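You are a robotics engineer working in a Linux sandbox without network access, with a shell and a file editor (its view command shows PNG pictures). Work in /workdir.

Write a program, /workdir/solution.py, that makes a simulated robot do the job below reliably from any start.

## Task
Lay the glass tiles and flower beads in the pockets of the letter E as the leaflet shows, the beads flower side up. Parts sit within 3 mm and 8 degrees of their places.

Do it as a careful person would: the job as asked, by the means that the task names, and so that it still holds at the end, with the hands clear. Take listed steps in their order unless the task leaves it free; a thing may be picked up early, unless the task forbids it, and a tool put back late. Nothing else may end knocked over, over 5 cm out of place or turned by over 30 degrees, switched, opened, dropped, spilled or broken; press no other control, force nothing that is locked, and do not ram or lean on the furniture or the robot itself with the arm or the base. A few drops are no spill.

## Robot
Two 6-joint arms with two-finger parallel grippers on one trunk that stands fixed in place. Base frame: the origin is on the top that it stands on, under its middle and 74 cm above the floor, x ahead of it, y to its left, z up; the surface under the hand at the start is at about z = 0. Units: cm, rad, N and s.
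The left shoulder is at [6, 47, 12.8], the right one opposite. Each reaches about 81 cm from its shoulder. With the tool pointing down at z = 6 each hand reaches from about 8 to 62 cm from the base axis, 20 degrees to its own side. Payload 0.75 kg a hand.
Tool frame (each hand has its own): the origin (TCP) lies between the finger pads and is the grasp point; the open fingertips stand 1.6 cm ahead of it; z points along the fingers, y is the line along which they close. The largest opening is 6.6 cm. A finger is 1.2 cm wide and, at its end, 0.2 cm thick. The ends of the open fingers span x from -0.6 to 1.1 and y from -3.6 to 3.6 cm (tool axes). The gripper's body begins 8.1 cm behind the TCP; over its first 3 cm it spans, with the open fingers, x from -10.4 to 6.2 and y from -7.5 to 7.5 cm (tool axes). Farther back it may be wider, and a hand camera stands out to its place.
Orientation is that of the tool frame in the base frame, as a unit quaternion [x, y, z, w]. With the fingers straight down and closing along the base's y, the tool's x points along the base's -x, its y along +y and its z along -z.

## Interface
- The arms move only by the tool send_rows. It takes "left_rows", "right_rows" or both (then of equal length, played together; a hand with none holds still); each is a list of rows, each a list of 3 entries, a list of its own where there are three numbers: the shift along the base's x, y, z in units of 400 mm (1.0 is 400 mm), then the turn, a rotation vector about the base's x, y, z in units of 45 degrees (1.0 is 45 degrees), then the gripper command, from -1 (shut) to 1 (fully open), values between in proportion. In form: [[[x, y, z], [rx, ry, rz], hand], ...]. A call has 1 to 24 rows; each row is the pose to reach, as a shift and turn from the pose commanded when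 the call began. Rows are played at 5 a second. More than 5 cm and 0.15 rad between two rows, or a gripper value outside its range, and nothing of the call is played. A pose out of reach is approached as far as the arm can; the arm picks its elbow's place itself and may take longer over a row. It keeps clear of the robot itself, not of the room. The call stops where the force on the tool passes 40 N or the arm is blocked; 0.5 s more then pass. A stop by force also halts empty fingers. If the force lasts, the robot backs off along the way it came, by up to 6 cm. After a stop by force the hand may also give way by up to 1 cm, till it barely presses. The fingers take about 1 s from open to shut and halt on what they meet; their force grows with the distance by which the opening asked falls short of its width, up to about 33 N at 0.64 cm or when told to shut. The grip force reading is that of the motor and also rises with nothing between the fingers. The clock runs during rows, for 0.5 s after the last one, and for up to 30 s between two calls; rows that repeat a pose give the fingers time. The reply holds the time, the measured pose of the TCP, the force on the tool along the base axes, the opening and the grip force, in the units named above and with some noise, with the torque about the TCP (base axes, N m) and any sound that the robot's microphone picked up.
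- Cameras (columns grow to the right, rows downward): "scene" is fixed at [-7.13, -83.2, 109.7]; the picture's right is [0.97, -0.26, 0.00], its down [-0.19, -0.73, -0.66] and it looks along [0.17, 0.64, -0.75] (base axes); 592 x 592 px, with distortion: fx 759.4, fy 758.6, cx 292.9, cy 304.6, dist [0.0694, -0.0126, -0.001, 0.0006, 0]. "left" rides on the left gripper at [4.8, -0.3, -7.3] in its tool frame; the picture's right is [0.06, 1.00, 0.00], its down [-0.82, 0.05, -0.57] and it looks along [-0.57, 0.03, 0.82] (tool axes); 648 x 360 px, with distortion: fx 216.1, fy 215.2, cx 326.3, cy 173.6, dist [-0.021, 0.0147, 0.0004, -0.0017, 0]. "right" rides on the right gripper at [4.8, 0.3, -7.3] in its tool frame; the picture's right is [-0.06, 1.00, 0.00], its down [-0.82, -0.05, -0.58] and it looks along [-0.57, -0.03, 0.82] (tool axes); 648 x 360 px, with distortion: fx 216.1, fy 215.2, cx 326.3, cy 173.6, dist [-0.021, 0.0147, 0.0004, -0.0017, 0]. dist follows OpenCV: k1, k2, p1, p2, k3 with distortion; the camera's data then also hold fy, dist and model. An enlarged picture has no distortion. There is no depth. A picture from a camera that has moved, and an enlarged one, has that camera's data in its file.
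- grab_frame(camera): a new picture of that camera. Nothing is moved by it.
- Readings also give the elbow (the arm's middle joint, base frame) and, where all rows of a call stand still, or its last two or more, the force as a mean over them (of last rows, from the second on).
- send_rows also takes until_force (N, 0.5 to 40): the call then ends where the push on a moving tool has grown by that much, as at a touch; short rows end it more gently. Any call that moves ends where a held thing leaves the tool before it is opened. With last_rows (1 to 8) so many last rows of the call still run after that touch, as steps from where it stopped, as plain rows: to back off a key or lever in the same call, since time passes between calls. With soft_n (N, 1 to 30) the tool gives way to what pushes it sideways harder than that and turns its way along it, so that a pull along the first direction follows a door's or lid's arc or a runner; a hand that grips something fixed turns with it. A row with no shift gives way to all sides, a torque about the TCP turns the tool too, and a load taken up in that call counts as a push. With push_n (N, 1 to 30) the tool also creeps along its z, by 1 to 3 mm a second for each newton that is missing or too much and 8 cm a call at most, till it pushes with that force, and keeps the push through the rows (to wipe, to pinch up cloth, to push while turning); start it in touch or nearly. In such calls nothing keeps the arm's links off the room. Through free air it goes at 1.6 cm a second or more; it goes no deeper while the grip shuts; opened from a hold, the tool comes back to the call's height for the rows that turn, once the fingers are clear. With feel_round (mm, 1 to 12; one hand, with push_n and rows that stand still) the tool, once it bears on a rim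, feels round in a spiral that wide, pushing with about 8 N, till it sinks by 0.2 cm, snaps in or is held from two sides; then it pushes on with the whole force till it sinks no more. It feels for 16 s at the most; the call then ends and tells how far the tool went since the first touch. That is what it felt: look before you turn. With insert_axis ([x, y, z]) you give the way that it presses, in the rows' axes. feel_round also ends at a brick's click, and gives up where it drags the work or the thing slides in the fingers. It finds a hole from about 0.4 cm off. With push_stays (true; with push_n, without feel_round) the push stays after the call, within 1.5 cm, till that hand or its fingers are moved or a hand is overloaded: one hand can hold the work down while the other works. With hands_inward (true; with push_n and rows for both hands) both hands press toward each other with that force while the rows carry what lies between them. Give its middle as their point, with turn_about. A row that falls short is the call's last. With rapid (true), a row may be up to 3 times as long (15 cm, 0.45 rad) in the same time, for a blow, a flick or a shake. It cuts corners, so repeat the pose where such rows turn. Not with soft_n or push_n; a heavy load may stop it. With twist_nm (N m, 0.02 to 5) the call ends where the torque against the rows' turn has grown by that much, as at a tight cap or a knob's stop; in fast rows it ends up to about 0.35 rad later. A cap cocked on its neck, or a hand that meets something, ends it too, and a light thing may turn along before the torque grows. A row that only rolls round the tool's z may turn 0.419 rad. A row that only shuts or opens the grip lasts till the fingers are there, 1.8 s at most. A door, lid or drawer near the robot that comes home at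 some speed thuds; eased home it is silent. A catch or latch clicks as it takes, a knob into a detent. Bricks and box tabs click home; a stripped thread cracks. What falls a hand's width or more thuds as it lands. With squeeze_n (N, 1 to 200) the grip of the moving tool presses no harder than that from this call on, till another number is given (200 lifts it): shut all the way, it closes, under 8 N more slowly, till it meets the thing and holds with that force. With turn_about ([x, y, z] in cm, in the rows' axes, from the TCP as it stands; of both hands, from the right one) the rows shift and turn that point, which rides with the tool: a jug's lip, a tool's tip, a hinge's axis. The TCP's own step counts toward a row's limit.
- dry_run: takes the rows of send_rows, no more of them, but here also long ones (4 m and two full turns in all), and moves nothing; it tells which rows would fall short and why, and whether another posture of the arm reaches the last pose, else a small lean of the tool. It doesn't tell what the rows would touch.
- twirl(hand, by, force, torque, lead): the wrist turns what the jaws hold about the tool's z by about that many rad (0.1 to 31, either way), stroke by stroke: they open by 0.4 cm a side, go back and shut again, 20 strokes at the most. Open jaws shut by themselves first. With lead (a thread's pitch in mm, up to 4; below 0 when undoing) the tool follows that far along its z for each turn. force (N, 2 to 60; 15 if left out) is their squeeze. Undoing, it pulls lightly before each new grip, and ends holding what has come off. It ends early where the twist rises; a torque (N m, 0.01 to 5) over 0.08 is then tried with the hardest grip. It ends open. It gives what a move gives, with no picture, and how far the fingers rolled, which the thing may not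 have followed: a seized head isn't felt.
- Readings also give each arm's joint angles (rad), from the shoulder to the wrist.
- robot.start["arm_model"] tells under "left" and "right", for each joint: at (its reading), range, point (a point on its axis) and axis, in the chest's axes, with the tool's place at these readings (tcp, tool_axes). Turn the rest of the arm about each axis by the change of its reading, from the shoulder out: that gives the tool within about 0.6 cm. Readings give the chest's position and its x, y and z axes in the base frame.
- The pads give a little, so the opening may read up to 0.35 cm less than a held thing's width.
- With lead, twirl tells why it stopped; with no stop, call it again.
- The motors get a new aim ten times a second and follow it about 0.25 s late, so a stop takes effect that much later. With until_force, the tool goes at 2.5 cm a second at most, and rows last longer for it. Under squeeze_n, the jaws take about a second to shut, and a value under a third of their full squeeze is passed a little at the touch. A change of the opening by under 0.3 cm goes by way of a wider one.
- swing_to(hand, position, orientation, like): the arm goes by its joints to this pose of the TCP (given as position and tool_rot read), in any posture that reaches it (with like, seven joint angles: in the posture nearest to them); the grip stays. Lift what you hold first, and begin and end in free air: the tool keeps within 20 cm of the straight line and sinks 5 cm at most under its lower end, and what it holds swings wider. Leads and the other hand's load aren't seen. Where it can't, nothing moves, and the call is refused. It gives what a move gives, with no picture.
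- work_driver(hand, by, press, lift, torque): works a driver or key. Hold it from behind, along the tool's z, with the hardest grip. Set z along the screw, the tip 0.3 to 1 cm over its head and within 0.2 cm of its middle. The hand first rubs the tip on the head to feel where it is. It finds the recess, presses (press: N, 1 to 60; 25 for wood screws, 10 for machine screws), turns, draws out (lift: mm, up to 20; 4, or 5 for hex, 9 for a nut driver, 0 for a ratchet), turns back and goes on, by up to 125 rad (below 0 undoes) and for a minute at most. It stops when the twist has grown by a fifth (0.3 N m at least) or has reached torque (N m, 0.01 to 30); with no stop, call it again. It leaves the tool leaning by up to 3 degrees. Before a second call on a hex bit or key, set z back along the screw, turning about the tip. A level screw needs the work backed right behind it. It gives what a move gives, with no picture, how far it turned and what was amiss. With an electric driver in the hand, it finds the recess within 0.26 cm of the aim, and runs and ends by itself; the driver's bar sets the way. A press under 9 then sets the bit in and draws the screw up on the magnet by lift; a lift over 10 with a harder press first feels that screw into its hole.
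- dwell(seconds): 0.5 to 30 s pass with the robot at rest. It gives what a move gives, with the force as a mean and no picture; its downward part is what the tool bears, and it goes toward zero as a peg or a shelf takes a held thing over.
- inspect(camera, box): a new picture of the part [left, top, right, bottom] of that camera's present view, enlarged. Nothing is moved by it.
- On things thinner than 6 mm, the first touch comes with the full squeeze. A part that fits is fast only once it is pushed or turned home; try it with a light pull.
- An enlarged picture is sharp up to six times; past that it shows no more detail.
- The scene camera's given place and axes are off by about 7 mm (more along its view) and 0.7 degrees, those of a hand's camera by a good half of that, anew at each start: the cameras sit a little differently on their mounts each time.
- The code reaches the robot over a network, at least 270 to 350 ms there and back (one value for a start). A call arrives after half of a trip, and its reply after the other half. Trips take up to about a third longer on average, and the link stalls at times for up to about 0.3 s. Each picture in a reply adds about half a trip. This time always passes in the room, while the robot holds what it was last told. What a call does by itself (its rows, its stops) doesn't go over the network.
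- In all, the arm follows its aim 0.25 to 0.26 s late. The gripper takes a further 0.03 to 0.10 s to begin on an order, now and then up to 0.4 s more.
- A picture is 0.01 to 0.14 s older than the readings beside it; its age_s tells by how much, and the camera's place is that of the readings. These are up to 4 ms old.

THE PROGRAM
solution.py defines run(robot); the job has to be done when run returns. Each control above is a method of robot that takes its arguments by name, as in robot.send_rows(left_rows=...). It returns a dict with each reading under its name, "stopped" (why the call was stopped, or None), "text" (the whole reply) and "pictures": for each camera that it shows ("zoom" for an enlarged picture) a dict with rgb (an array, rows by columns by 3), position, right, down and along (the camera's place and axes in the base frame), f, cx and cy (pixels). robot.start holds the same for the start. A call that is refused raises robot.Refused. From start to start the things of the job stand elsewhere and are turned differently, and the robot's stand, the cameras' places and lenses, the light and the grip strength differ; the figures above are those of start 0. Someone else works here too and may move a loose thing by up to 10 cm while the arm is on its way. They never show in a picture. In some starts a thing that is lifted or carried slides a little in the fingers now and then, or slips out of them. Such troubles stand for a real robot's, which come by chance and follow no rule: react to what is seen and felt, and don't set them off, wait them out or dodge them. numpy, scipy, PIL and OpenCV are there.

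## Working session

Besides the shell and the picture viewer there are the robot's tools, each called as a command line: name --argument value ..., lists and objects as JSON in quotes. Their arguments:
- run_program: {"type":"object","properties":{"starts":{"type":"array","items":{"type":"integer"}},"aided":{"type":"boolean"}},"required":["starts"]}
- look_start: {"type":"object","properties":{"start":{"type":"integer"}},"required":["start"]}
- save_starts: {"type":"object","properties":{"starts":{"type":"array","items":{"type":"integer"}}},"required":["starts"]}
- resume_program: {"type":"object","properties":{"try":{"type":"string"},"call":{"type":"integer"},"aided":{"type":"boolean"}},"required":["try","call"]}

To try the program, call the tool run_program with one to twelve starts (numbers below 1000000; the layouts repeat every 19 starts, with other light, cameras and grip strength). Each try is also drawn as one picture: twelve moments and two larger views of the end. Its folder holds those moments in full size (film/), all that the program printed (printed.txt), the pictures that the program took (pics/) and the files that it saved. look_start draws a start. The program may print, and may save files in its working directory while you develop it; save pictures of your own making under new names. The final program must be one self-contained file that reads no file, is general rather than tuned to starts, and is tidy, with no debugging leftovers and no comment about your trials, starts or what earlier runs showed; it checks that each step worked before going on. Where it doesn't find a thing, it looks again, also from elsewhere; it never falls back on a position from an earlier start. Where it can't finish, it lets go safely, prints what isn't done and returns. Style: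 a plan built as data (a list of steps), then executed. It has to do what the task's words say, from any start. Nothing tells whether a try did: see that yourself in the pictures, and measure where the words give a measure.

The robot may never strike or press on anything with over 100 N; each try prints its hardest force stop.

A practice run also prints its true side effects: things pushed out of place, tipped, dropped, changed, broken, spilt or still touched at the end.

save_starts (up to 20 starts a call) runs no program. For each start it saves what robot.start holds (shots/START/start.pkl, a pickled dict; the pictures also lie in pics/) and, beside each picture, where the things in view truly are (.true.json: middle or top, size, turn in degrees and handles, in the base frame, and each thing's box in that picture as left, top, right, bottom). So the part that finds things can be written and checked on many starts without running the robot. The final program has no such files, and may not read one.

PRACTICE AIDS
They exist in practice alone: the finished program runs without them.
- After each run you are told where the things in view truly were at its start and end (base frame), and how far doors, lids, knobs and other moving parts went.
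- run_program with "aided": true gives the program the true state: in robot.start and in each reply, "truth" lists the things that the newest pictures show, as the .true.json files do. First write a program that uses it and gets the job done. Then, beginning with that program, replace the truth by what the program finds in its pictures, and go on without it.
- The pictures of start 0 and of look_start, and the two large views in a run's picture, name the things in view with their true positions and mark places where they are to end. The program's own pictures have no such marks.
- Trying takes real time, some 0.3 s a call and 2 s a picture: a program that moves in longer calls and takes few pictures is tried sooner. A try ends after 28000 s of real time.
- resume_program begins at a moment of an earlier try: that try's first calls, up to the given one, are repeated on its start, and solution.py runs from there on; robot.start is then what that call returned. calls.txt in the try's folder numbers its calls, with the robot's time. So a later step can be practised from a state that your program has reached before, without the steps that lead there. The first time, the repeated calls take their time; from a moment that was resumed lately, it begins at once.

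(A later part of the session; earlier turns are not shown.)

View /workdir/pics/v.png

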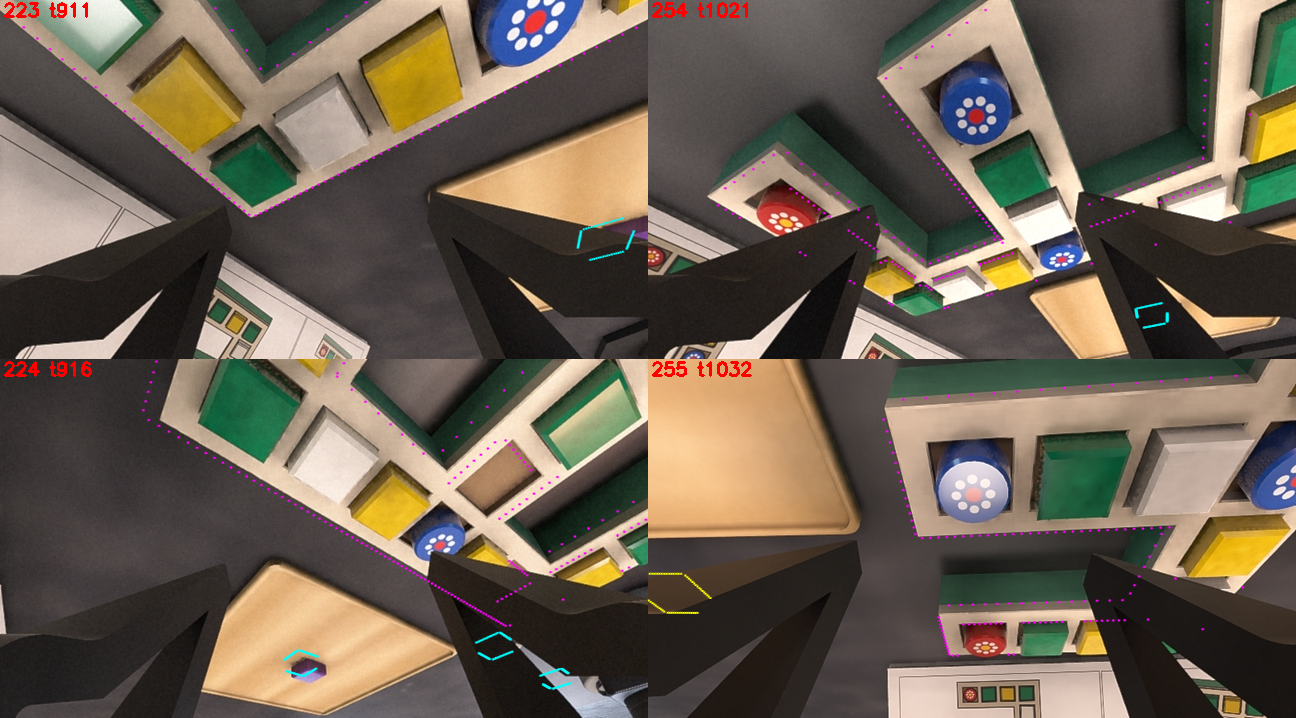

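```bash
cd /workdir && wc -l dev/p*.py && cat dev/p0_head.py dev/p1_geom.py dev/p2_vision.py
```

```text
   14 dev/p0_head.py
   76 dev/p1_geom.py
  137 dev/p2_vision.py
  126 dev/p3_models.py
  296 dev/p3b_parts.py
  229 dev/p4_arm.py
  242 dev/p5_table.py
  655 dev/p6_job.py
   45 dev/p9_dev.py
   37 dev/probe_fr.py
   25 dev/probe_sh.py
 1882 total
"""Lay the tiles and flower beads into the pockets of the letter E.

Lengths are in cm, angles in rad, and poses are 4 x 4 matrices.
"""
from collections import namedtuple
from functools import lru_cache, partial
from itertools import product

import cv2
import numpy as np
from numpy.linalg import inv, norm
from scipy.optimize import least_squares, linear_sum_assignment
from scipy.spatial.transform import Rotation


# ------------------------------------------------------------------ geometry

def pose(rot=np.eye(3), at=(0, 0, 0)):
    T = np.eye(4)
    T[:3, :3], T[:3, 3] = rot, at
    return T


def shift(x=0.0, y=0.0, z=0.0):
    return pose(at=(x, y, z))


def carry(T, points):
    return np.asarray(points, float) @ T[:3, :3].T + T[:3, 3]


def rot_y(a):
    return np.array([[np.cos(a), 0, np.sin(a)], [0, 1, 0], [-np.sin(a), 0, np.cos(a)]])


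def rot_z(a):
    return np.array([[np.cos(a), -np.sin(a), 0], [np.sin(a), np.cos(a), 0], [0, 0, 1]])


def rotvec(R):
    return Rotation.from_matrix(R).as_rotvec()


def twist(v):
    """The pose of a shift v[:3] and a rotation vector v[3:]."""
    return pose(Rotation.from_rotvec(v[3:]).as_matrix(), v[:3])


def untwist(T):
    return np.r_[T[:3, 3], rotvec(T[:3, :3])]


def wrap(a, period=2 * np.pi):
    return (a + period / 2) % period - period / 2


def yaw_of(T):
    return np.arctan2(-T[0, 1], T[1, 1])


def tilt_of(T):
    return np.arccos(np.clip(T[2, 2], -1, 1))


def flat(x, y, z, yaw):
    return pose(rot_z(yaw), (x, y, z))


def level(T, z=None):
    return flat(T[0, 3], T[1, 3], T[2, 3] if z is None else z, yaw_of(T))


def apart(a, b):
    """The level distance between two poses."""
    return norm((a - b)[:2, 3])


def turned_like(T, yaw, period):
    """The same pose of a symmetric thing, with its frame turned as near as can be to a yaw."""
    return T @ flat(0, 0, 0, period * np.round(wrap(yaw - yaw_of(T)) / period))


def pointing(at, yaw, lean=0.0):
    """A hand pointing down; with a lean it points towards its yaw and away from its camera."""
    return pose(rot_z(yaw) @ rot_y(np.pi - lean), at)


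def grid(*axes):
    return np.stack(np.meshgrid(*axes, indexing='ij'), -1).reshape(-1, len(axes))


# ------------------------------------------------------------------ pictures and edge fitting

class Picture:
    """An undistorted picture with the pose of its camera."""

    def __init__(self, data):
        self.rgb = np.ascontiguousarray(data['rgb'])
        self.f, self.centre = data['f'], np.array([data['cx'], data['cy']])
        axes = np.array([data['right'], data['down'], data['along']]).T
        self.pose = pose(Rotation.from_matrix(axes).as_matrix(), data['position'])
        self.soft = cv2.GaussianBlur(self.rgb.astype(np.float32) + 15, (0, 0), 0.8)
        self.log, self.fingers = np.log(self.soft), []

    def pixels(self, points):
        """Pixels of points that are given in the camera's frame."""
        return points[..., :2] / np.maximum(points[..., 2:], 0.5) * self.f + self.centre

    def grounded(self, T, z):
        """A pose in the camera's frame, moved along the line of sight to a known height and levelled."""
        sight = self.pose[:3, :3] @ T[:3, 3]
        return flat(*self.pose[:3, 3] + sight * (z - self.pose[2, 3]) / sight[2], yaw_of(self.pose @ T))

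    def inside(self, uv, border=3):
        high, wide = self.rgb.shape[:2]
        return ((uv >= border) & (uv < [wide - border, high - border])).all(-1)

    def mask(self, bodies, grow=0):
        """Pixels covered by convex bodies, each given by its corners in the camera's frame."""
        mask = np.zeros(self.rgb.shape[:2], np.uint8)
        for corners in bodies:
            ahead, behind = corners[corners[:, 2] > 1], corners[corners[:, 2] <= 1]
            cuts = [a + (b - a) * (a[2] - 1) / (a[2] - b[2]) for a, b in product(ahead, behind)]
            if len(ahead):
                cv2.fillConvexPoly(mask, cv2.convexHull(np.round(self.pixels(np.vstack([ahead] + cuts))).astype(np.int32)), 1)
        return cv2.dilate(mask, np.ones((2 * grow + 1,) * 2, np.uint8))


def sample(image, uv):
    """Values of an image at an array of pixels."""
    rows = np.asarray(uv, np.float32).reshape(-1, 2)
    padded = np.resize(rows, (len(rows) // 512 + 1, 512, 2))
    values = cv2.remap(image, padded, None, cv2.INTER_LINEAR, borderMode=cv2.BORDER_REPLICATE)
    return values.reshape(-1, *image.shape[2:])[:len(rows)].reshape(*uv.shape[:-1], *image.shape[2:])


def along(corners, step, margin, closed=True):
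    """Points on a polyline as rows of position and direction."""
    corners = np.asarray(corners, float)
    rows = []
    for a, b in zip(corners, np.roll(corners, -1, 0) if closed else corners[1:]):
        length = norm(b - a)
        count = max(int(length / step), 1)
        spots = np.linspace(margin, length - margin, count) if count > 1 else [length / 2]
        rows += [np.r_[a + (b - a) * s / length, (b - a) / length] for s in spots]
    return np.array(rows)


def project_edges(pic, poses, edges):
    """Camera-frame points, pixels and picture normals of edge points, for one pose or many."""
    turn = np.swapaxes(poses[..., :3, :3], -1, -2)
    points = edges[:, :3] @ turn + poses[..., None, :3, 3]
    uv = pic.pixels(points)
    step = pic.pixels(points + 0.01 * edges[:, 3:] @ turn) - uv
    normal = step[..., ::-1] * [-1, 1] / (norm(step, axis=-1, keepdims=True) + 1e-9)
    return points, uv, normal


def contrast(before, after, sided):
    """Strength of an edge. A sided one must be brighter on its left; any other only has to differ."""
    step = before - after
    return 0.7 * step[..., 2] + 0.3 * step[..., 1] if sided else np.sqrt((step ** 2).mean(-1))


def nearby(T, spans, steps):
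    """Poses round T, shifted along its x and y, raised along the line of sight and turned."""
    offsets = grid(*[np.arange(-int(span / step), int(span / step) + 1) * step for span, step in zip(spans, steps)])
    sight = inv(T)[:3, 3]
    poses = np.tile(np.eye(4), (len(offsets), 1, 1))
    poses[:, :3, :3] = Rotation.from_euler('z', offsets[:, 3:]).as_matrix()
    poses[:, :3, 3] = offsets[:, :3] * [1, 1, 0] + offsets[:, 2:3] * sight / max(sight[2], 1)
    return T @ poses, offsets


def score_poses(pic, poses, edges, reach, cap, sided=False, hidden=None):
    """Mean edge strength, capped per point, for each of many poses in the camera's frame."""
    image = cv2.GaussianBlur(pic.log, (0, 0), 0.5 * reach)
    scores = []
    for first in range(0, len(poses), 2000):
        _, uv, normal = project_edges(pic, poses[first:first + 2000], edges)
        strength = contrast(sample(image, uv - reach * normal), sample(image, uv + reach * normal), sided)
        seen = pic.inside(uv) if hidden is None else pic.inside(uv) & (sample(hidden, uv) == 0)
        scores.append(np.where(seen, np.tanh(strength / cap), 0.2).mean(1))
    return np.concatenate(scores)


Fit = namedtuple('Fit', 'pose found share score')


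def fit_edges(pic, start, model, sigma, ranges, floor, sided=False, hidden=None, prior=None):
    """Pull a model's pose in the camera's frame onto the picture's edges.

    model(pose) gives the edge points that face the camera. sigma says how far each of the six
    freedoms, in the axes of the prior pose, is expected to stray from that pose.
    """
    T, prior = start, start if prior is None else prior
    stiffness = np.diag(1 / np.square(sigma))
    for reach in ranges:
        points, uv, normal = project_edges(pic, T, model(T))
        seen = pic.inside(uv) & (points[:, 2] > 1)
        if hidden is not None:
            seen &= sample(hidden, uv) == 0
        if seen.sum() < 8:
            return Fit(T, 0, 0.0, 0.0)
        points, uv, normal = points[seen], uv[seen], normal[seen]
        steps = np.arange(-reach - 1.5, reach + 1.6, 0.5)
        profile = sample(pic.soft, uv[:, None] + steps[:, None] * normal[:, None])
        profile /= profile.mean(1, keepdims=True)
        strength, steps = contrast(profile[:, :-4], profile[:, 4:], sided), steps[3:-3]
        low, mid, high = strength[:, :-2], strength[:, 1:-1], strength[:, 2:]
        peaks = np.where((mid >= low) & (mid >= high) & (mid > floor), np.tanh(mid / (4 * floor)) + 0.2 * mid, 0)
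        best = np.arange(len(uv)), np.argmax(peaks * np.exp(-(steps / reach) ** 2), 1)
        bend = np.minimum(low[best] + high[best] - 2 * mid[best], -1e-6)
        offset = steps[best[1]] + np.clip(0.25 * (low[best] - high[best]) / bend, -0.25, 0.25)
        found = peaks[best] > 0
        pull = pic.f / points[:, 2:] * np.c_[normal, -(normal * points[:, :2]).sum(1) / points[:, 2]]
        J = np.c_[pull @ prior[:3, :3], np.cross(points - T[:3, 3], pull) @ prior[:3, :3]]
        away, move = untwist(inv(prior) @ T), np.zeros(6)
        for width in (0.6, 0.4, 0.3, 0.25, 0.25):
            weight = found / (1 + ((offset - J @ move) / (width * reach)) ** 2) ** 2 / (0.4 * reach) ** 2
            information = J.T @ (J * weight[:, None]) + stiffness
            move = np.linalg.solve(information, J.T @ (weight * offset) - stiffness @ away)
        local = inv(prior) @ T
        T = prior @ pose(twist(move)[:3, :3] @ local[:3, :3], local[:3, 3] + move[:3])
    miss = np.where(found, np.abs(offset - J @ move), np.inf)
    return Fit(T, int((miss < 1).sum()), np.mean(miss < 1), np.mean(np.exp(-miss ** 2) * np.tanh(mid[best] / (3 * floor))))
```

```bash
cd /workdir && cat dev/p3_models.py dev/p3b_parts.py
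```

```text
# ------------------------------------------------------------------ the letter

SQUARE = np.array([(-1, -1, 0), (1, -1, 0), (1, 1, 0), (-1, 1, 0)], float)
POCKETS = [(row, col) for row in range(7) for col in range(4) if col == 0 or row % 3 == 0]
LETTER_TOP, POCKET_HALF, POCKET_DEPTH = 2.5, 1.2, 0.45
OUTLINE = np.array([(-6.6, -11.1, 0), (6.6, -11.1, 0), (6.6, -6.9, 0), (-2.4, -6.9, 0), (-2.4, -2.1, 0),
                    (6.6, -2.1, 0), (6.6, 2.1, 0), (-2.4, 2.1, 0), (-2.4, 6.9, 0), (6.6, 6.9, 0),
                    (6.6, 11.1, 0), (-6.6, 11.1, 0)])


def pocket_at(pocket):
    """The middle of a pocket's rim in the letter's frame, whose origin is the middle of its top."""
    return np.array([-4.5 + 3 * pocket[1], 9.0 - 3 * pocket[0], 0])


def seat_in_letter(pocket):
    return shift(*pocket_at(pocket) - [0, 0, POCKET_DEPTH])


LETTER_BARS = [np.array([(x, y, z) for x in xs for y in ys for z in (-LETTER_TOP, 0)])
               for xs, ys in (((-6.6, -2.4), (-11.1, 11.1)), ((-6.6, 6.6), (-11.1, -6.9)),
                              ((-6.6, 6.6), (-2.1, 2.1)), ((-6.6, 6.6), (6.9, 11.1)))]
OUTER_EDGES = along(OUTLINE, 0.3, 0.2)
LETTER_EDGES = np.vstack([OUTER_EDGES] + [along(pocket_at(p) + POCKET_HALF * SQUARE[::-1], 0.3, 0.25) for p in POCKETS])


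def letter_edges(T, filled):
    """The crisp edges: rims whose wall is turned away, and the end of the pale band on the outer walls."""
    camera = inv(T)[:3, 3]
    view = camera - LETTER_EDGES[:, :3]
    facing = (view * np.cross(LETTER_EDGES[:, 3:], [0, 0, 1])).sum(1) / norm(view, axis=1)
    band = OUTER_EDGES[facing[:len(OUTER_EDGES)] > 0.2] - [0, 0, 0.55, 0, 0, 0]
    edges = np.vstack([LETTER_EDGES[facing < 0], band[::2]])
    for pocket in filled:
        for z in (0.1, 0.45, 0.8):
            sight = edges[:, :3] + (camera - edges[:, :3]) * (z - edges[:, 2:3]) / (camera[2] - edges[:, 2:3])
            edges = edges[np.abs(sight - pocket_at(pocket))[:, :2].max(1) > POCKET_HALF + 0.1]
    return edges


def looked_at(letter):
    """The point of the letter that lies about in the middle of the picture."""
    aim = inv(letter) @ shift(0, -0.2 * letter[2, 3], letter[2, 3])
    return shift(*np.clip(aim[:2, 3], [-6, -10], [6, 10]))


def fit_letter(pic, guess, doubt, hidden, filled=()):
    """The letter's pose in the camera's frame, looked for within doubt cm of a guess."""
    pivot = looked_at(guess)
    per_cm = pic.f / norm((guess @ pivot)[:3, 3])
    step, careful = max(0.2, doubt / 10), doubt > 0.7
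    poses = nearby(guess @ pivot, (doubt, doubt, 0, 0.11 * careful), (step, step, 1, 0.05))[0] @ inv(pivot)
    edges = letter_edges(guess, filled)
    scores = score_poses(pic, poses, edges[::2], max(1.5, 0.8 * step * per_cm), 0.4, True, hidden)
    sigma = [2, 2, 1, 0.08, 0.08, 0.1] if careful else [1, 1, 0.5, 0.015, 0.015, 0.03]
    ranges = [max(least, r * per_cm) for least, r in ((3, 0.4), (3, 0.25), (3, 0.15), (3, 0.08), (2, 0), (2, 0))]
    model = partial(letter_edges, filled=filled)
    fits = [fit_edges(pic, guess, model, sigma, ranges[2:], 0.1, True, hidden)]
    for _ in range(4 if careful else 1):
        start = poses[np.argmax(scores)]
        scores[norm(poses[:, :3, 3] - start[:3, 3], axis=1) < 0.6] = -1
        fits.append(fit_edges(pic, start, model, sigma, ranges, 0.1, True, hidden))
    return max(fits, key=lambda fit: fit.found * fit.share)


def seek_letter(pic, guess, doubt, hidden, filled=()):
    """As fit_letter, but also at other heights and tilts, for a camera whose own pose is in doubt."""
    pivot, fits = looked_at(guess), []
    for roll, pitch, height in sorted(grid(*3 * [(0, 1, -1)]), key=norm):
        start = guess @ pivot @ twist([0, 0, 0.8 * height, 0.055 * roll, 0.055 * pitch, 0]) @ inv(pivot)
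        fits.append(fit_letter(pic, start, doubt, hidden, filled))
        if fits[-1].share > 0.85:
            break
    return max(fits, key=lambda fit: fit.found * fit.share)


# ------------------------------------------------------------------ the leaflet
# It leans back on a prop. Its frame lies in the middle of its front edge, with x to its back.

LEAFLET_HALF, LEAFLET_DEEP, LEAFLET_HIGH, LEAFLET_RUN = 21.0, 19.3, 26.4, 15.25
LEAFLET = np.array([(0, 1, 0), (0, -1, 0), (LEAFLET_RUN, -1, LEAFLET_HIGH), (LEAFLET_RUN, 1, LEAFLET_HIGH),
                    (LEAFLET_DEEP, 1, 0), (LEAFLET_DEEP, -1, 0)]) * [1, LEAFLET_HALF, 1]


def fit_leaflet(pic, guess, doubt, hidden):
    """The leaflet's pose in the camera's frame, looked for within doubt cm of a guess."""
    edges, per_cm = along(LEAFLET[:4], 0.7, 0.5), pic.f / norm(guess[:3, 3])
    poses = nearby(guess, (doubt, doubt, 0, doubt / 50), (1.2, 1.5, 1, 0.05))[0]
    scores, fits = score_poses(pic, poses, edges[::3], per_cm, 0.6, True, hidden), []
    ranges = [max(least, r * per_cm) for least, r in ((4, 1.8), (3, 1.0), (3, 0.5), (2, 0), (2, 0))]
    for _ in range(5):
        start = poses[np.argmax(scores)]
        scores[norm(poses[:, :3, 3] - start[:3, 3], axis=1) < 2.5] = -1
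        fits.append(fit_edges(pic, start, lambda T: edges, [3, 3, 0.2, 0.01, 0.01, 0.1], ranges, 0.1, True, hidden))
    return max(fits, key=lambda fit: fit.found * fit.share)


# ------------------------------------------------------------------ the fingers
# The tip frame has the tool's axes and lies in the middle between the two fingertips.

TIP = shift(0.45, 0, 1.55)


def finger_outline(width):
    """Both fingertips' outline as the hand's camera sees it, with the background on the left."""
    line = np.array([(0.8, 0.81, -1.5), (0.5, 0.146, 0), (0.5, 0, 0), (-0.5, 0, 0), (-1.05, 0.156, -1.5)])
    line[:, 1] += width / 2 - 0.02
    return np.vstack([along(side, 0.08, 0.06, closed=False) for side in (line[::-1], line * [1, -1, 1])])


def finger_bodies(width):
    """Corners of the two fingers and their roots."""
    blade = [(x, y, 0) for x in (-0.5, 0.5) for y in (0, 0.15)] + [(x, y, -4.5) for x in (-2.15, 1.4) for y in (0.47, 2.2)]
    root = [(x, y, -4.4) for x in (-2.2, 1.0) for y in (0.5, 4.6)] + [(x, y, -6.2) for x in (-2.5, 1.4) for y in (0.5, 5)]
    return [(np.array(body) + [0, width / 2, 0]) * [1, side, 1] for body in (blade, root) for side in (1, -1)]


def fit_fingers(pic, guess, width):
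    """The tip frame in the camera's frame, from the fingertips' outline."""
    edges = finger_outline(width)
    spots = np.arange(-1.2, 1.21, 0.12)
    poses = np.array([shift(*g) @ guess for g in grid(spots, spots, spots[::2])])
    start = poses[np.argmax(score_poses(pic, poses, edges[::3], 0.012 * pic.f, 0.5, True))]
    return fit_edges(pic, start, lambda T: edges, [1, 1, 1, .004, .004, .006], (12, 8, 5, 3, 2), 0.08, True)



# ------------------------------------------------------------------ the parts

PART_HALF, PART_HIGH = 1.1, 1.2
TRAY_HALF, TRAY_HIGH, TRAY_FLOOR = 9.3, 0.87, 0.4
HUES, HUE_BOUNDS = np.array(['red', 'yellow', 'green', 'blue', 'purple', 'red']), (24, 100, 186, 248, 338)
BEADS = ('red', 'blue')


def circle(count):
    angles = (np.arange(count) + 0.5) * 2 * np.pi / count
    return np.c_[np.cos(angles), np.sin(angles), np.zeros(count)]


class Shape:
    """A prism with bevelled edges. Its frame lies in the middle of its underside; sunk in a pocket, it shows no foot."""

    def __init__(self, outline, bevel, margin, drawing=np.zeros((0, 6)), sunk=False):
        self.sunk = self if sunk else Shape(outline, bevel, margin, drawing, True)
        self.round = len(outline) > 4
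        self.period = np.pi / 4 if self.round else np.pi / 2
        shoulder, top = PART_HIGH - bevel, PART_HALF - bevel
        self.corners = np.vstack([outline * PART_HALF, outline * PART_HALF + [0, 0, PART_HIGH]])
        ring = along(outline, 0.12, margin)
        rings = [np.c_[ring[:, :3] * half + [0, 0, z], ring[:, 3:]]
                 for half, z in ((PART_HALF, shoulder if sunk else bevel), (PART_HALF, shoulder), (top, PART_HIGH))]
        side = np.cross(ring[:, 3:], [0, 0, 1])
        slope = (side + [0, 0, 1]) / np.sqrt(2)
        up = np.tile([0, 0, 1], (len(side), 1))
        foot, middle, rim = (ring[:, :3] for ring in rings)
        self.lines = np.c_[np.vstack(rings), np.vstack([side, slope, up])]
        self.drawing = np.c_[drawing + [0, 0, PART_HIGH, 0, 0, 0], up[:1].repeat(len(drawing), 0)]
        self.skin = np.vstack([np.c_[0.3 * foot + 0.7 * middle, side], np.c_[(middle + rim) / 2, slope],
                               np.c_[rim * [0.8, 0.8, 1], up]])

    @staticmethod
    def facing(T, rows):
        """The rows of position and, last, face normal whose face is turned to the camera."""
        view = inv(T)[:3, 3] - rows[:, :3]
        return rows[(view * rows[:, -3:]).sum(1) > 0.12 * norm(view, axis=1)]

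    def edges(self, T):
        return self.facing(T, self.lines)[:, :6]

    def details(self, T):
        """The edges together with those of the drawing on top."""
        return self.facing(T, np.vstack([self.lines, self.drawing]))[:, :6]

    def outline(self, T):
        """The edges that border on the background."""
        rings = self.lines.reshape(3, -1, 9)
        shown = ((inv(T)[:3, 3] - rings[..., :3]) * rings[..., 6:]).sum(-1) > 0
        return rings[np.argmax(shown, 0), np.arange(rings.shape[1]), :6]


PETAL_RING, PLAIN_FLOWER = 0.495, 0.6
FLOWER = np.vstack([along(0.153 * circle(8) + PETAL_RING * rot_z(k * np.pi / 4)[:, 0], 1, 0) for k in range(8)]
                   + [along(0.25 * circle(12), 1, 0)])
TILE, BEAD = Shape(SQUARE, 0.135, 0.12), Shape(circle(48), 0.088, 0, FLOWER)


def shape_of(colour):
    return BEAD if colour in BEADS else TILE


def colour_names(image):
    """The colour of each pixel. Grey counts as white, and wood has no name."""
    hue, saturation, _ = cv2.split(cv2.cvtColor(np.float32(image), cv2.COLOR_RGB2HSV))
    names = HUES[np.searchsorted(HUE_BOUNDS, hue)]
    names[(14 < hue) & (hue < 41) & (saturation < 0.68)] = ''
    names[saturation < np.where((12 < hue) & (hue < 70), 0.38, 0.2)] = 'white'
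    return names


def colour_of(rgb):
    """The colour of a set of pixels, judged by the most saturated: glare only bleaches."""
    rgb = rgb.astype(float) + 12
    saturation = 1 - rgb.min(1) / rgb.max(1)
    strong = np.median((rgb / rgb.max(1, keepdims=True))[saturation >= np.quantile(saturation, 0.7)], 0)
    return str(colour_names([[strong]])[0, 0])


def part_colour(pic, T, shape, hidden):
    uv = pic.pixels(carry(T, shape.facing(T, shape.skin)[:, :3]))
    uv = uv[pic.inside(uv) & (sample(hidden, uv) == 0)]
    return colour_of(sample(cv2.blur(pic.rgb, (2, 2)), uv)) if len(uv) > 10 else ''


def outlined(pic, T, shape, hidden):
    """The share of a part's outline at which the picture differs plainly between inside and outside."""
    _, uv, normal = project_edges(pic, T, shape.outline(T))
    across = 0.12 * pic.f / norm(T[:3, 3]) * normal
    seen = pic.inside(uv) & (sample(hidden, uv) == 0)
    plain = contrast(sample(pic.log, uv - across), sample(pic.log, uv + across), False) > 0.1
    return np.sum(plain & seen) / max(seen.sum(), len(uv) / 3)


def petals(pic, T):
    """A complex number: how plainly eight petals show on a bead's top, and eight times their turn."""
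    ring = circle(64)
    light = sample(pic.log, pic.pixels(carry(T, PETAL_RING * ring + [0, 0, PART_HIGH])))[:, 1]
    waves = (ring[:, 0] + 1j * ring[:, 1]) ** np.arange(4, 16)[:, None] @ light / len(ring)
    return waves[4] / (norm(waves) + 0.005)


def face_up(pic, T, shape):
    """Whether a bead shows its flower. A tile is alike on both sides."""
    return not shape.round or abs(petals(pic, T)) > PLAIN_FLOWER


def fit_part(pic, guess, shape, spans, hidden):
    """A part's pose in the camera's frame, looked for within spans (x, y, height, turn) of a guess."""
    per_cm = pic.f / norm(guess[:3, 3])
    turning = np.array([1, 1, 1, not shape.round])
    sigma = 0.5, 0.5, 0.3, 0.015, 0.015, 1e-4 if shape.round else 0.1
    steps = max(0.09, spans[0] / 9) * np.array([1, 1, 5, 1.2])
    poses, offsets = nearby(guess, spans * turning, steps)
    scores = np.zeros(len(poses))
    for turn in np.unique(offsets[:, 3]):
        same = offsets[:, 3] == turn
        scores[same] = score_poses(pic, poses[same], shape.outline(guess @ flat(0, 0, 0, turn))[::2],
                                   max(1.5, steps[0] * per_cm), 0.4, hidden=hidden)
    fine, fits = max(1.0, 0.03 * per_cm), []
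    for _ in range(3):
        best = np.argmax(scores)
        scores[np.abs((offsets - offsets[best]) / steps).max(1) < 1.5] = -1
        close, shifts = nearby(poses[best], np.minimum(1.01 * steps, np.add(spans, 0.01)) * turning, steps / [3, 3, 3, 2])
        marks = score_poses(pic, close, shape.edges(poses[best])[::2], 1.3 * fine, 0.2, hidden=hidden)
        for height in np.unique(shifts[:, 2]):
            start = close[np.argmax(np.where(shifts[:, 2] == height, marks, -1))]
            fits.append(fit_edges(pic, start, shape.edges, sigma, (2 * fine, 2, 2), 0.02, hidden=hidden))
    return max(fits, key=lambda fit: fit.score)


def fit_lying(pic, fit, shape, hidden):
    """The fit of a part that lies on the table or in a tray, tried again at those heights: a bevel can pass for the outline."""
    def merit(fit):
        height = (pic.pose @ fit.pose)[2, 3]
        return fit.score - 0.5 * max(0, -0.25 - height, height - TRAY_FLOOR - 0.1)
    starts = [inv(pic.pose) @ pic.grounded(fit.pose, z) for z in (-0.1, TRAY_FLOOR)]
    return max([fit] + [fit_part(pic, start, shape, (0.2, 0.2, 0, 0), hidden) for start in starts], key=merit)


def fit_held(pic, seen, shape, hidden):
    """The pose of a part that may have slid or swung between the fingers since it was last seen."""
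    fine, starts = max(1.0, 0.03 * pic.f / norm(seen[:3, 3])), []
    pinch = shift(z=0.9)
    slides = np.array([shift(x, 0, z) for x, z in grid(*2 * [np.arange(-0.64, 0.65, 0.08)])])
    for swing in np.radians(np.arange(-6, 7) * (7 if shape.round else 4)):
        swung = seen @ pinch @ pose(rot_y(swing)) @ inv(pinch)
        scores = score_poses(pic, swung @ slides, shape.details(swung)[::2], 1.6 * fine, 0.2, hidden=hidden)
        starts.append((scores.max() - 0.1 * abs(swing), swung @ slides[np.argmax(scores)]))
    ranges = (3 * fine, 2 * fine, 2, 2)
    fits = [fit_edges(pic, start, shape.details, (0.3, 0.1, 0.3, 0.01, 0.1, 0.05), ranges, 0.02, hidden=hidden)
            for _, start in sorted(starts, key=lambda pair: -pair[0])[:5]]
    fits = [fit for fit in fits if norm(((fit.pose - seen) @ pinch)[:3, 3]) < 0.8]
    unmoved = fit_edges(pic, seen, shape.details, (0.1, 0.05, 0.1, 0.01, 0.03, 0.03), ranges, 0.02, hidden=hidden)
    return max(fits + [unmoved], key=lambda fit: fit.score + 0.07 * (fit is unmoved))


def fit_seated(pic, seat, shape, hidden):
    """The fit of a part that lies flat in a pocket, or None if it looks as if one side rested on the rim."""
    fine, model, turning = max(1.0, 0.03 * pic.f / norm(seat[:3, 3])), shape.sunk.edges, not shape.round
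    sigma, tilted = (0.1, 0.1, 0.03, 0.005, 0.005, 0.05 if turning else 1e-4), []
    for angle in np.arange(8) * np.pi / 4:
        guess = seat @ twist([0, 0, PART_HIGH + POCKET_DEPTH / 2, *0.23 * rot_z(angle)[0]]) @ shift(z=-PART_HIGH)
        poses = nearby(guess, (0.5, 0.5, 0, 0.13 * turning), (0.06, 0.06, 1, 0.06))[0]
        tilted.append(poses[np.argmax(score_poses(pic, poses, model(guess), 1.3 * fine, 0.2, hidden=hidden))])
    lying = nearby(seat, (0.08, 0.08, 0, 0.05 * turning), (0.07, 0.07, 1, 0.04))[0]
    lying, tilted = (max((fit_edges(pic, start, model, sigma, (2, 2, 2), 0.02, hidden=hidden) for start in starts),
                         key=lambda fit: fit.score) for starts in (lying, tilted))
    DEV['seat'] = (lying.score, lying.score - tilted.score, 0)  # DEV
    return lying if lying.score > tilted.score + 0.02 else None


def fit_anyhow(pic, middle, shape, hidden):
    """Likely poses in the camera's frame of a part that lies near a line of sight, at any height and tilt."""
    per_cm, starts = pic.f / norm(middle[:3, 3]), []
    places = nearby(middle, (0.91, 0.91, 1.81, 0), (0.15, 0.15, 0.45, 1))[0]
    for tilt in np.radians([0, 14, 30, 60, 90]):
        for turn in np.arange(0, 2 * np.pi if tilt else shape.period, np.radians(30 if shape.round else 15)):
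            attitude = pose(rot_z(turn) @ rot_y(tilt)) @ shift(z=-PART_HIGH / 2)
            camera = inv(middle @ attitude)[:3, 3]
            if camera[2] > 0.3 * norm(camera):
                scores = score_poses(pic, places @ attitude, shape.edges(middle @ attitude)[::3], 0.1 * per_cm, 0.3, hidden=hidden)
                starts.append((scores.max() - 0.03 * tilt, places[np.argmax(scores)] @ attitude))
    ranges = [max(2, reach * per_cm) for reach in (0.2, 0.14, 0.1, 0.06, 0, 0)]
    return [fit_edges(pic, start, shape.edges, (0.5, 0.5, 0.5, 0.15, 0.15, 1e-4 if shape.round else 0.15), ranges, 0.02, hidden=hidden)
            for _, start in sorted(starts, key=lambda pair: -pair[0])[:24]]


# ------------------------------------------------------------------ searching the table

class Overview:
    """A picture laid out on a level plane over the table, with the cells that it shows clearly."""

    def __init__(self, pic, z, cell, hidden):
        xs, ys = np.arange(-16, 72, cell), np.arange(-64, 64, cell)
        self.cell, self.points = cell, grid(xs, ys, [z]).reshape(len(xs), len(ys), 3)
        local = carry(inv(pic.pose), self.points)
        uv, distance = pic.pixels(local), norm(local, axis=-1)
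        self.seen = (pic.inside(uv) & (local[..., 2] > 1) & (sample(hidden, uv) == 0)
                     & (pic.pose[2, 3] - z > 0.36 * distance) & (pic.f > 4 * distance))
        self.soft = sample(pic.soft, uv)

    def disc(self, radius):
        return cv2.getStructuringElement(cv2.MORPH_ELLIPSE, (2 * round(radius / self.cell) + 1,) * 2)

    def shows(self, xy, radius):
        return bool(self.seen[norm(self.points[..., :2] - xy[:2], axis=-1) < radius].all())

    def spots(self):
        """Places and colours of the part-sized patches that differ from the ground all round them."""
        log = np.log(cv2.blur(self.soft, (round(1.0 / self.cell),) * 2))
        solid = cv2.erode(self.seen.astype(np.uint8), self.disc(0.6)) > 0
        light = log.mean(-1)
        tint, steps = log - light[..., None], []
        light += 0.2 * (log.min(-1) > np.log(262))      # what is overexposed is brighter than it reads
        for step in np.round(circle(16)[:, :2] * 2.6 / self.cell).astype(int):
            beside = [np.roll(layer, step, (0, 1)) for layer in (tint, light, solid)]
            change = norm(tint - beside[0], axis=-1) + 0.5 * np.maximum(light - beside[1], 0)
            steps.append(np.where(beside[2], change, np.inf))
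        steps = np.sort(steps, 0)
        in_view = np.isfinite(steps).sum(0) * solid
        standing_out = np.select([in_view > 9, in_view > 6], [steps[2], steps[0] - 0.05])
        count, labels = cv2.connectedComponents((standing_out > 0.16).astype(np.uint8))
        found = []
        for label in range(1, count):
            strength = standing_out[labels == label].max()
            patch = (labels == label) & (standing_out > 0.5 * strength)
            middle, area = self.points[patch].mean(0), patch.sum() * self.cell ** 2
            near = self.soft[self.seen & (norm(self.points - middle, axis=-1) < 1.1)] - 15
            colour = colour_of(near) if area > 1.2 and len(near) else ''
            if colour and (colour != 'white' or (strength > 0.2 and 2.2 < area < 8 and np.median(near) > 90)):
                found.append((middle[:2], colour))
        return found

    def patches(self, colour, near):
        """The likeliest places for a part of a known colour near a point, whatever it lies on."""
        match = (colour_names(self.soft) == colour) & self.seen & (self.soft.max(-1) > 30)
        if colour == 'white' and match.any():
            pale = self.soft.min(-1)
            bright = pale > max(120, 0.66 * np.quantile(pale[self.seen], 0.995))
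            match = cv2.morphologyEx(np.uint8(match & bright), cv2.MORPH_OPEN, self.disc(0.8))
        inner, outer = (cv2.filter2D(np.float32(match), -1, disc / disc.sum()) for disc in (self.disc(0.9), self.disc(2.4)))
        likely = np.where(inner > 0.4, 2 + inner - 0.7 * outer - 0.02 * norm(self.points - near, axis=-1), 0)
        found = []
        while likely.max() > 0 and len(found) < 3:
            found.append(self.points[np.unravel_index(np.argmax(likely), likely.shape)])
            likely[norm(self.points - found[-1], axis=-1) < 2.2] = 0
        return found

    def tray_beside(self, xy):
        """The pose of a wooden tray that stands beside a place, fitted by its nearest corner, or None."""
        red, _, blue = np.log(self.soft[self.seen]).T
        wood = 2.5 * red - 1.5 * blue
        offsets = self.points[self.seen] - [*xy, 0]
        near = np.abs(norm(offsets[:, :2], axis=1) - 4.2) < 2.6
        votes = np.tanh((wood[near] - np.quantile(wood, 0.15) - 0.95) / 0.2)
        bins, found = np.arange(-7, 7.01, self.cell), []
        for yaw in np.radians(np.arange(0, 360, 3)):
            x, y, _ = (offsets[near] @ rot_z(yaw)).T
            area = np.histogram2d(x, y, (bins, bins), weights=votes)[0].cumsum(0).cumsum(1)
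            corner = bins[1:][list(np.unravel_index(np.argmax(area), area.shape))]
            found.append((area.max(), corner.min(), flat(*xy, 0, yaw) @ shift(*corner - TRAY_HALF)))
        area, depth, tray = max(found, key=lambda match: match[0])
        return tray if area * self.cell ** 2 > 6 and depth < 0 and np.mean(votes < -0.9) > 0.3 else None

    def plain(self, xy):
        """Whether the ground round a place is in view and all of one kind."""
        near = norm(self.points[..., :2] - xy, axis=-1) < 3.0
        log = np.log(cv2.blur(self.soft, (3, 3))[near])
        return bool(self.seen[near].all() and np.ptp(log - log.mean(1, keepdims=True), axis=0).max() < 0.12)


def letter_guesses(pic, hidden):
    """The likeliest poses of the letter in a picture, at any place and turn."""
    view = Overview(pic, LETTER_TOP, 0.3, hidden)
    pale, seen = np.log(view.soft[..., 2]), view.seen.astype(np.float32)
    detail = [cv2.GaussianBlur(pale * seen, (0, 0), size) / (cv2.GaussianBlur(seen, (0, 0), size) + 1e-6) for size in (1, 5)]
    image = (np.tanh((detail[0] - detail[1]) / 0.2) * seen).astype(np.float32)
    guesses = []
    for yaw in np.radians(np.arange(0, 360, 4)):
        drawing = np.zeros((95, 95), np.float32)
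        for corners, shade in [(OUTLINE, 1)] + [(pocket_at(p) + POCKET_HALF * SQUARE, 0.3) for p in POCKETS]:
            cells = (corners @ rot_z(yaw).T)[:, 1::-1] / view.cell + 47
            cv2.fillPoly(drawing, [np.round(16 * cells).astype(np.int32)], shade, shift=4)
        match = cv2.filter2D(image, -1, cv2.GaussianBlur(drawing, (0, 0), 1) - cv2.GaussianBlur(drawing, (0, 0), 5))
        best = np.unravel_index(np.argmax(match), match.shape)
        guesses.append((match[best], flat(*view.points[best], yaw)))
    chosen = []
    for _, guess in sorted(guesses, key=lambda pair: -pair[0]):
        if all(np.abs(untwist(inv(guess) @ other) * [1, 1, 1, 9, 9, 9]).max() > 1.5 for other in chosen):
            chosen.append(guess)
    return chosen[:4]
```

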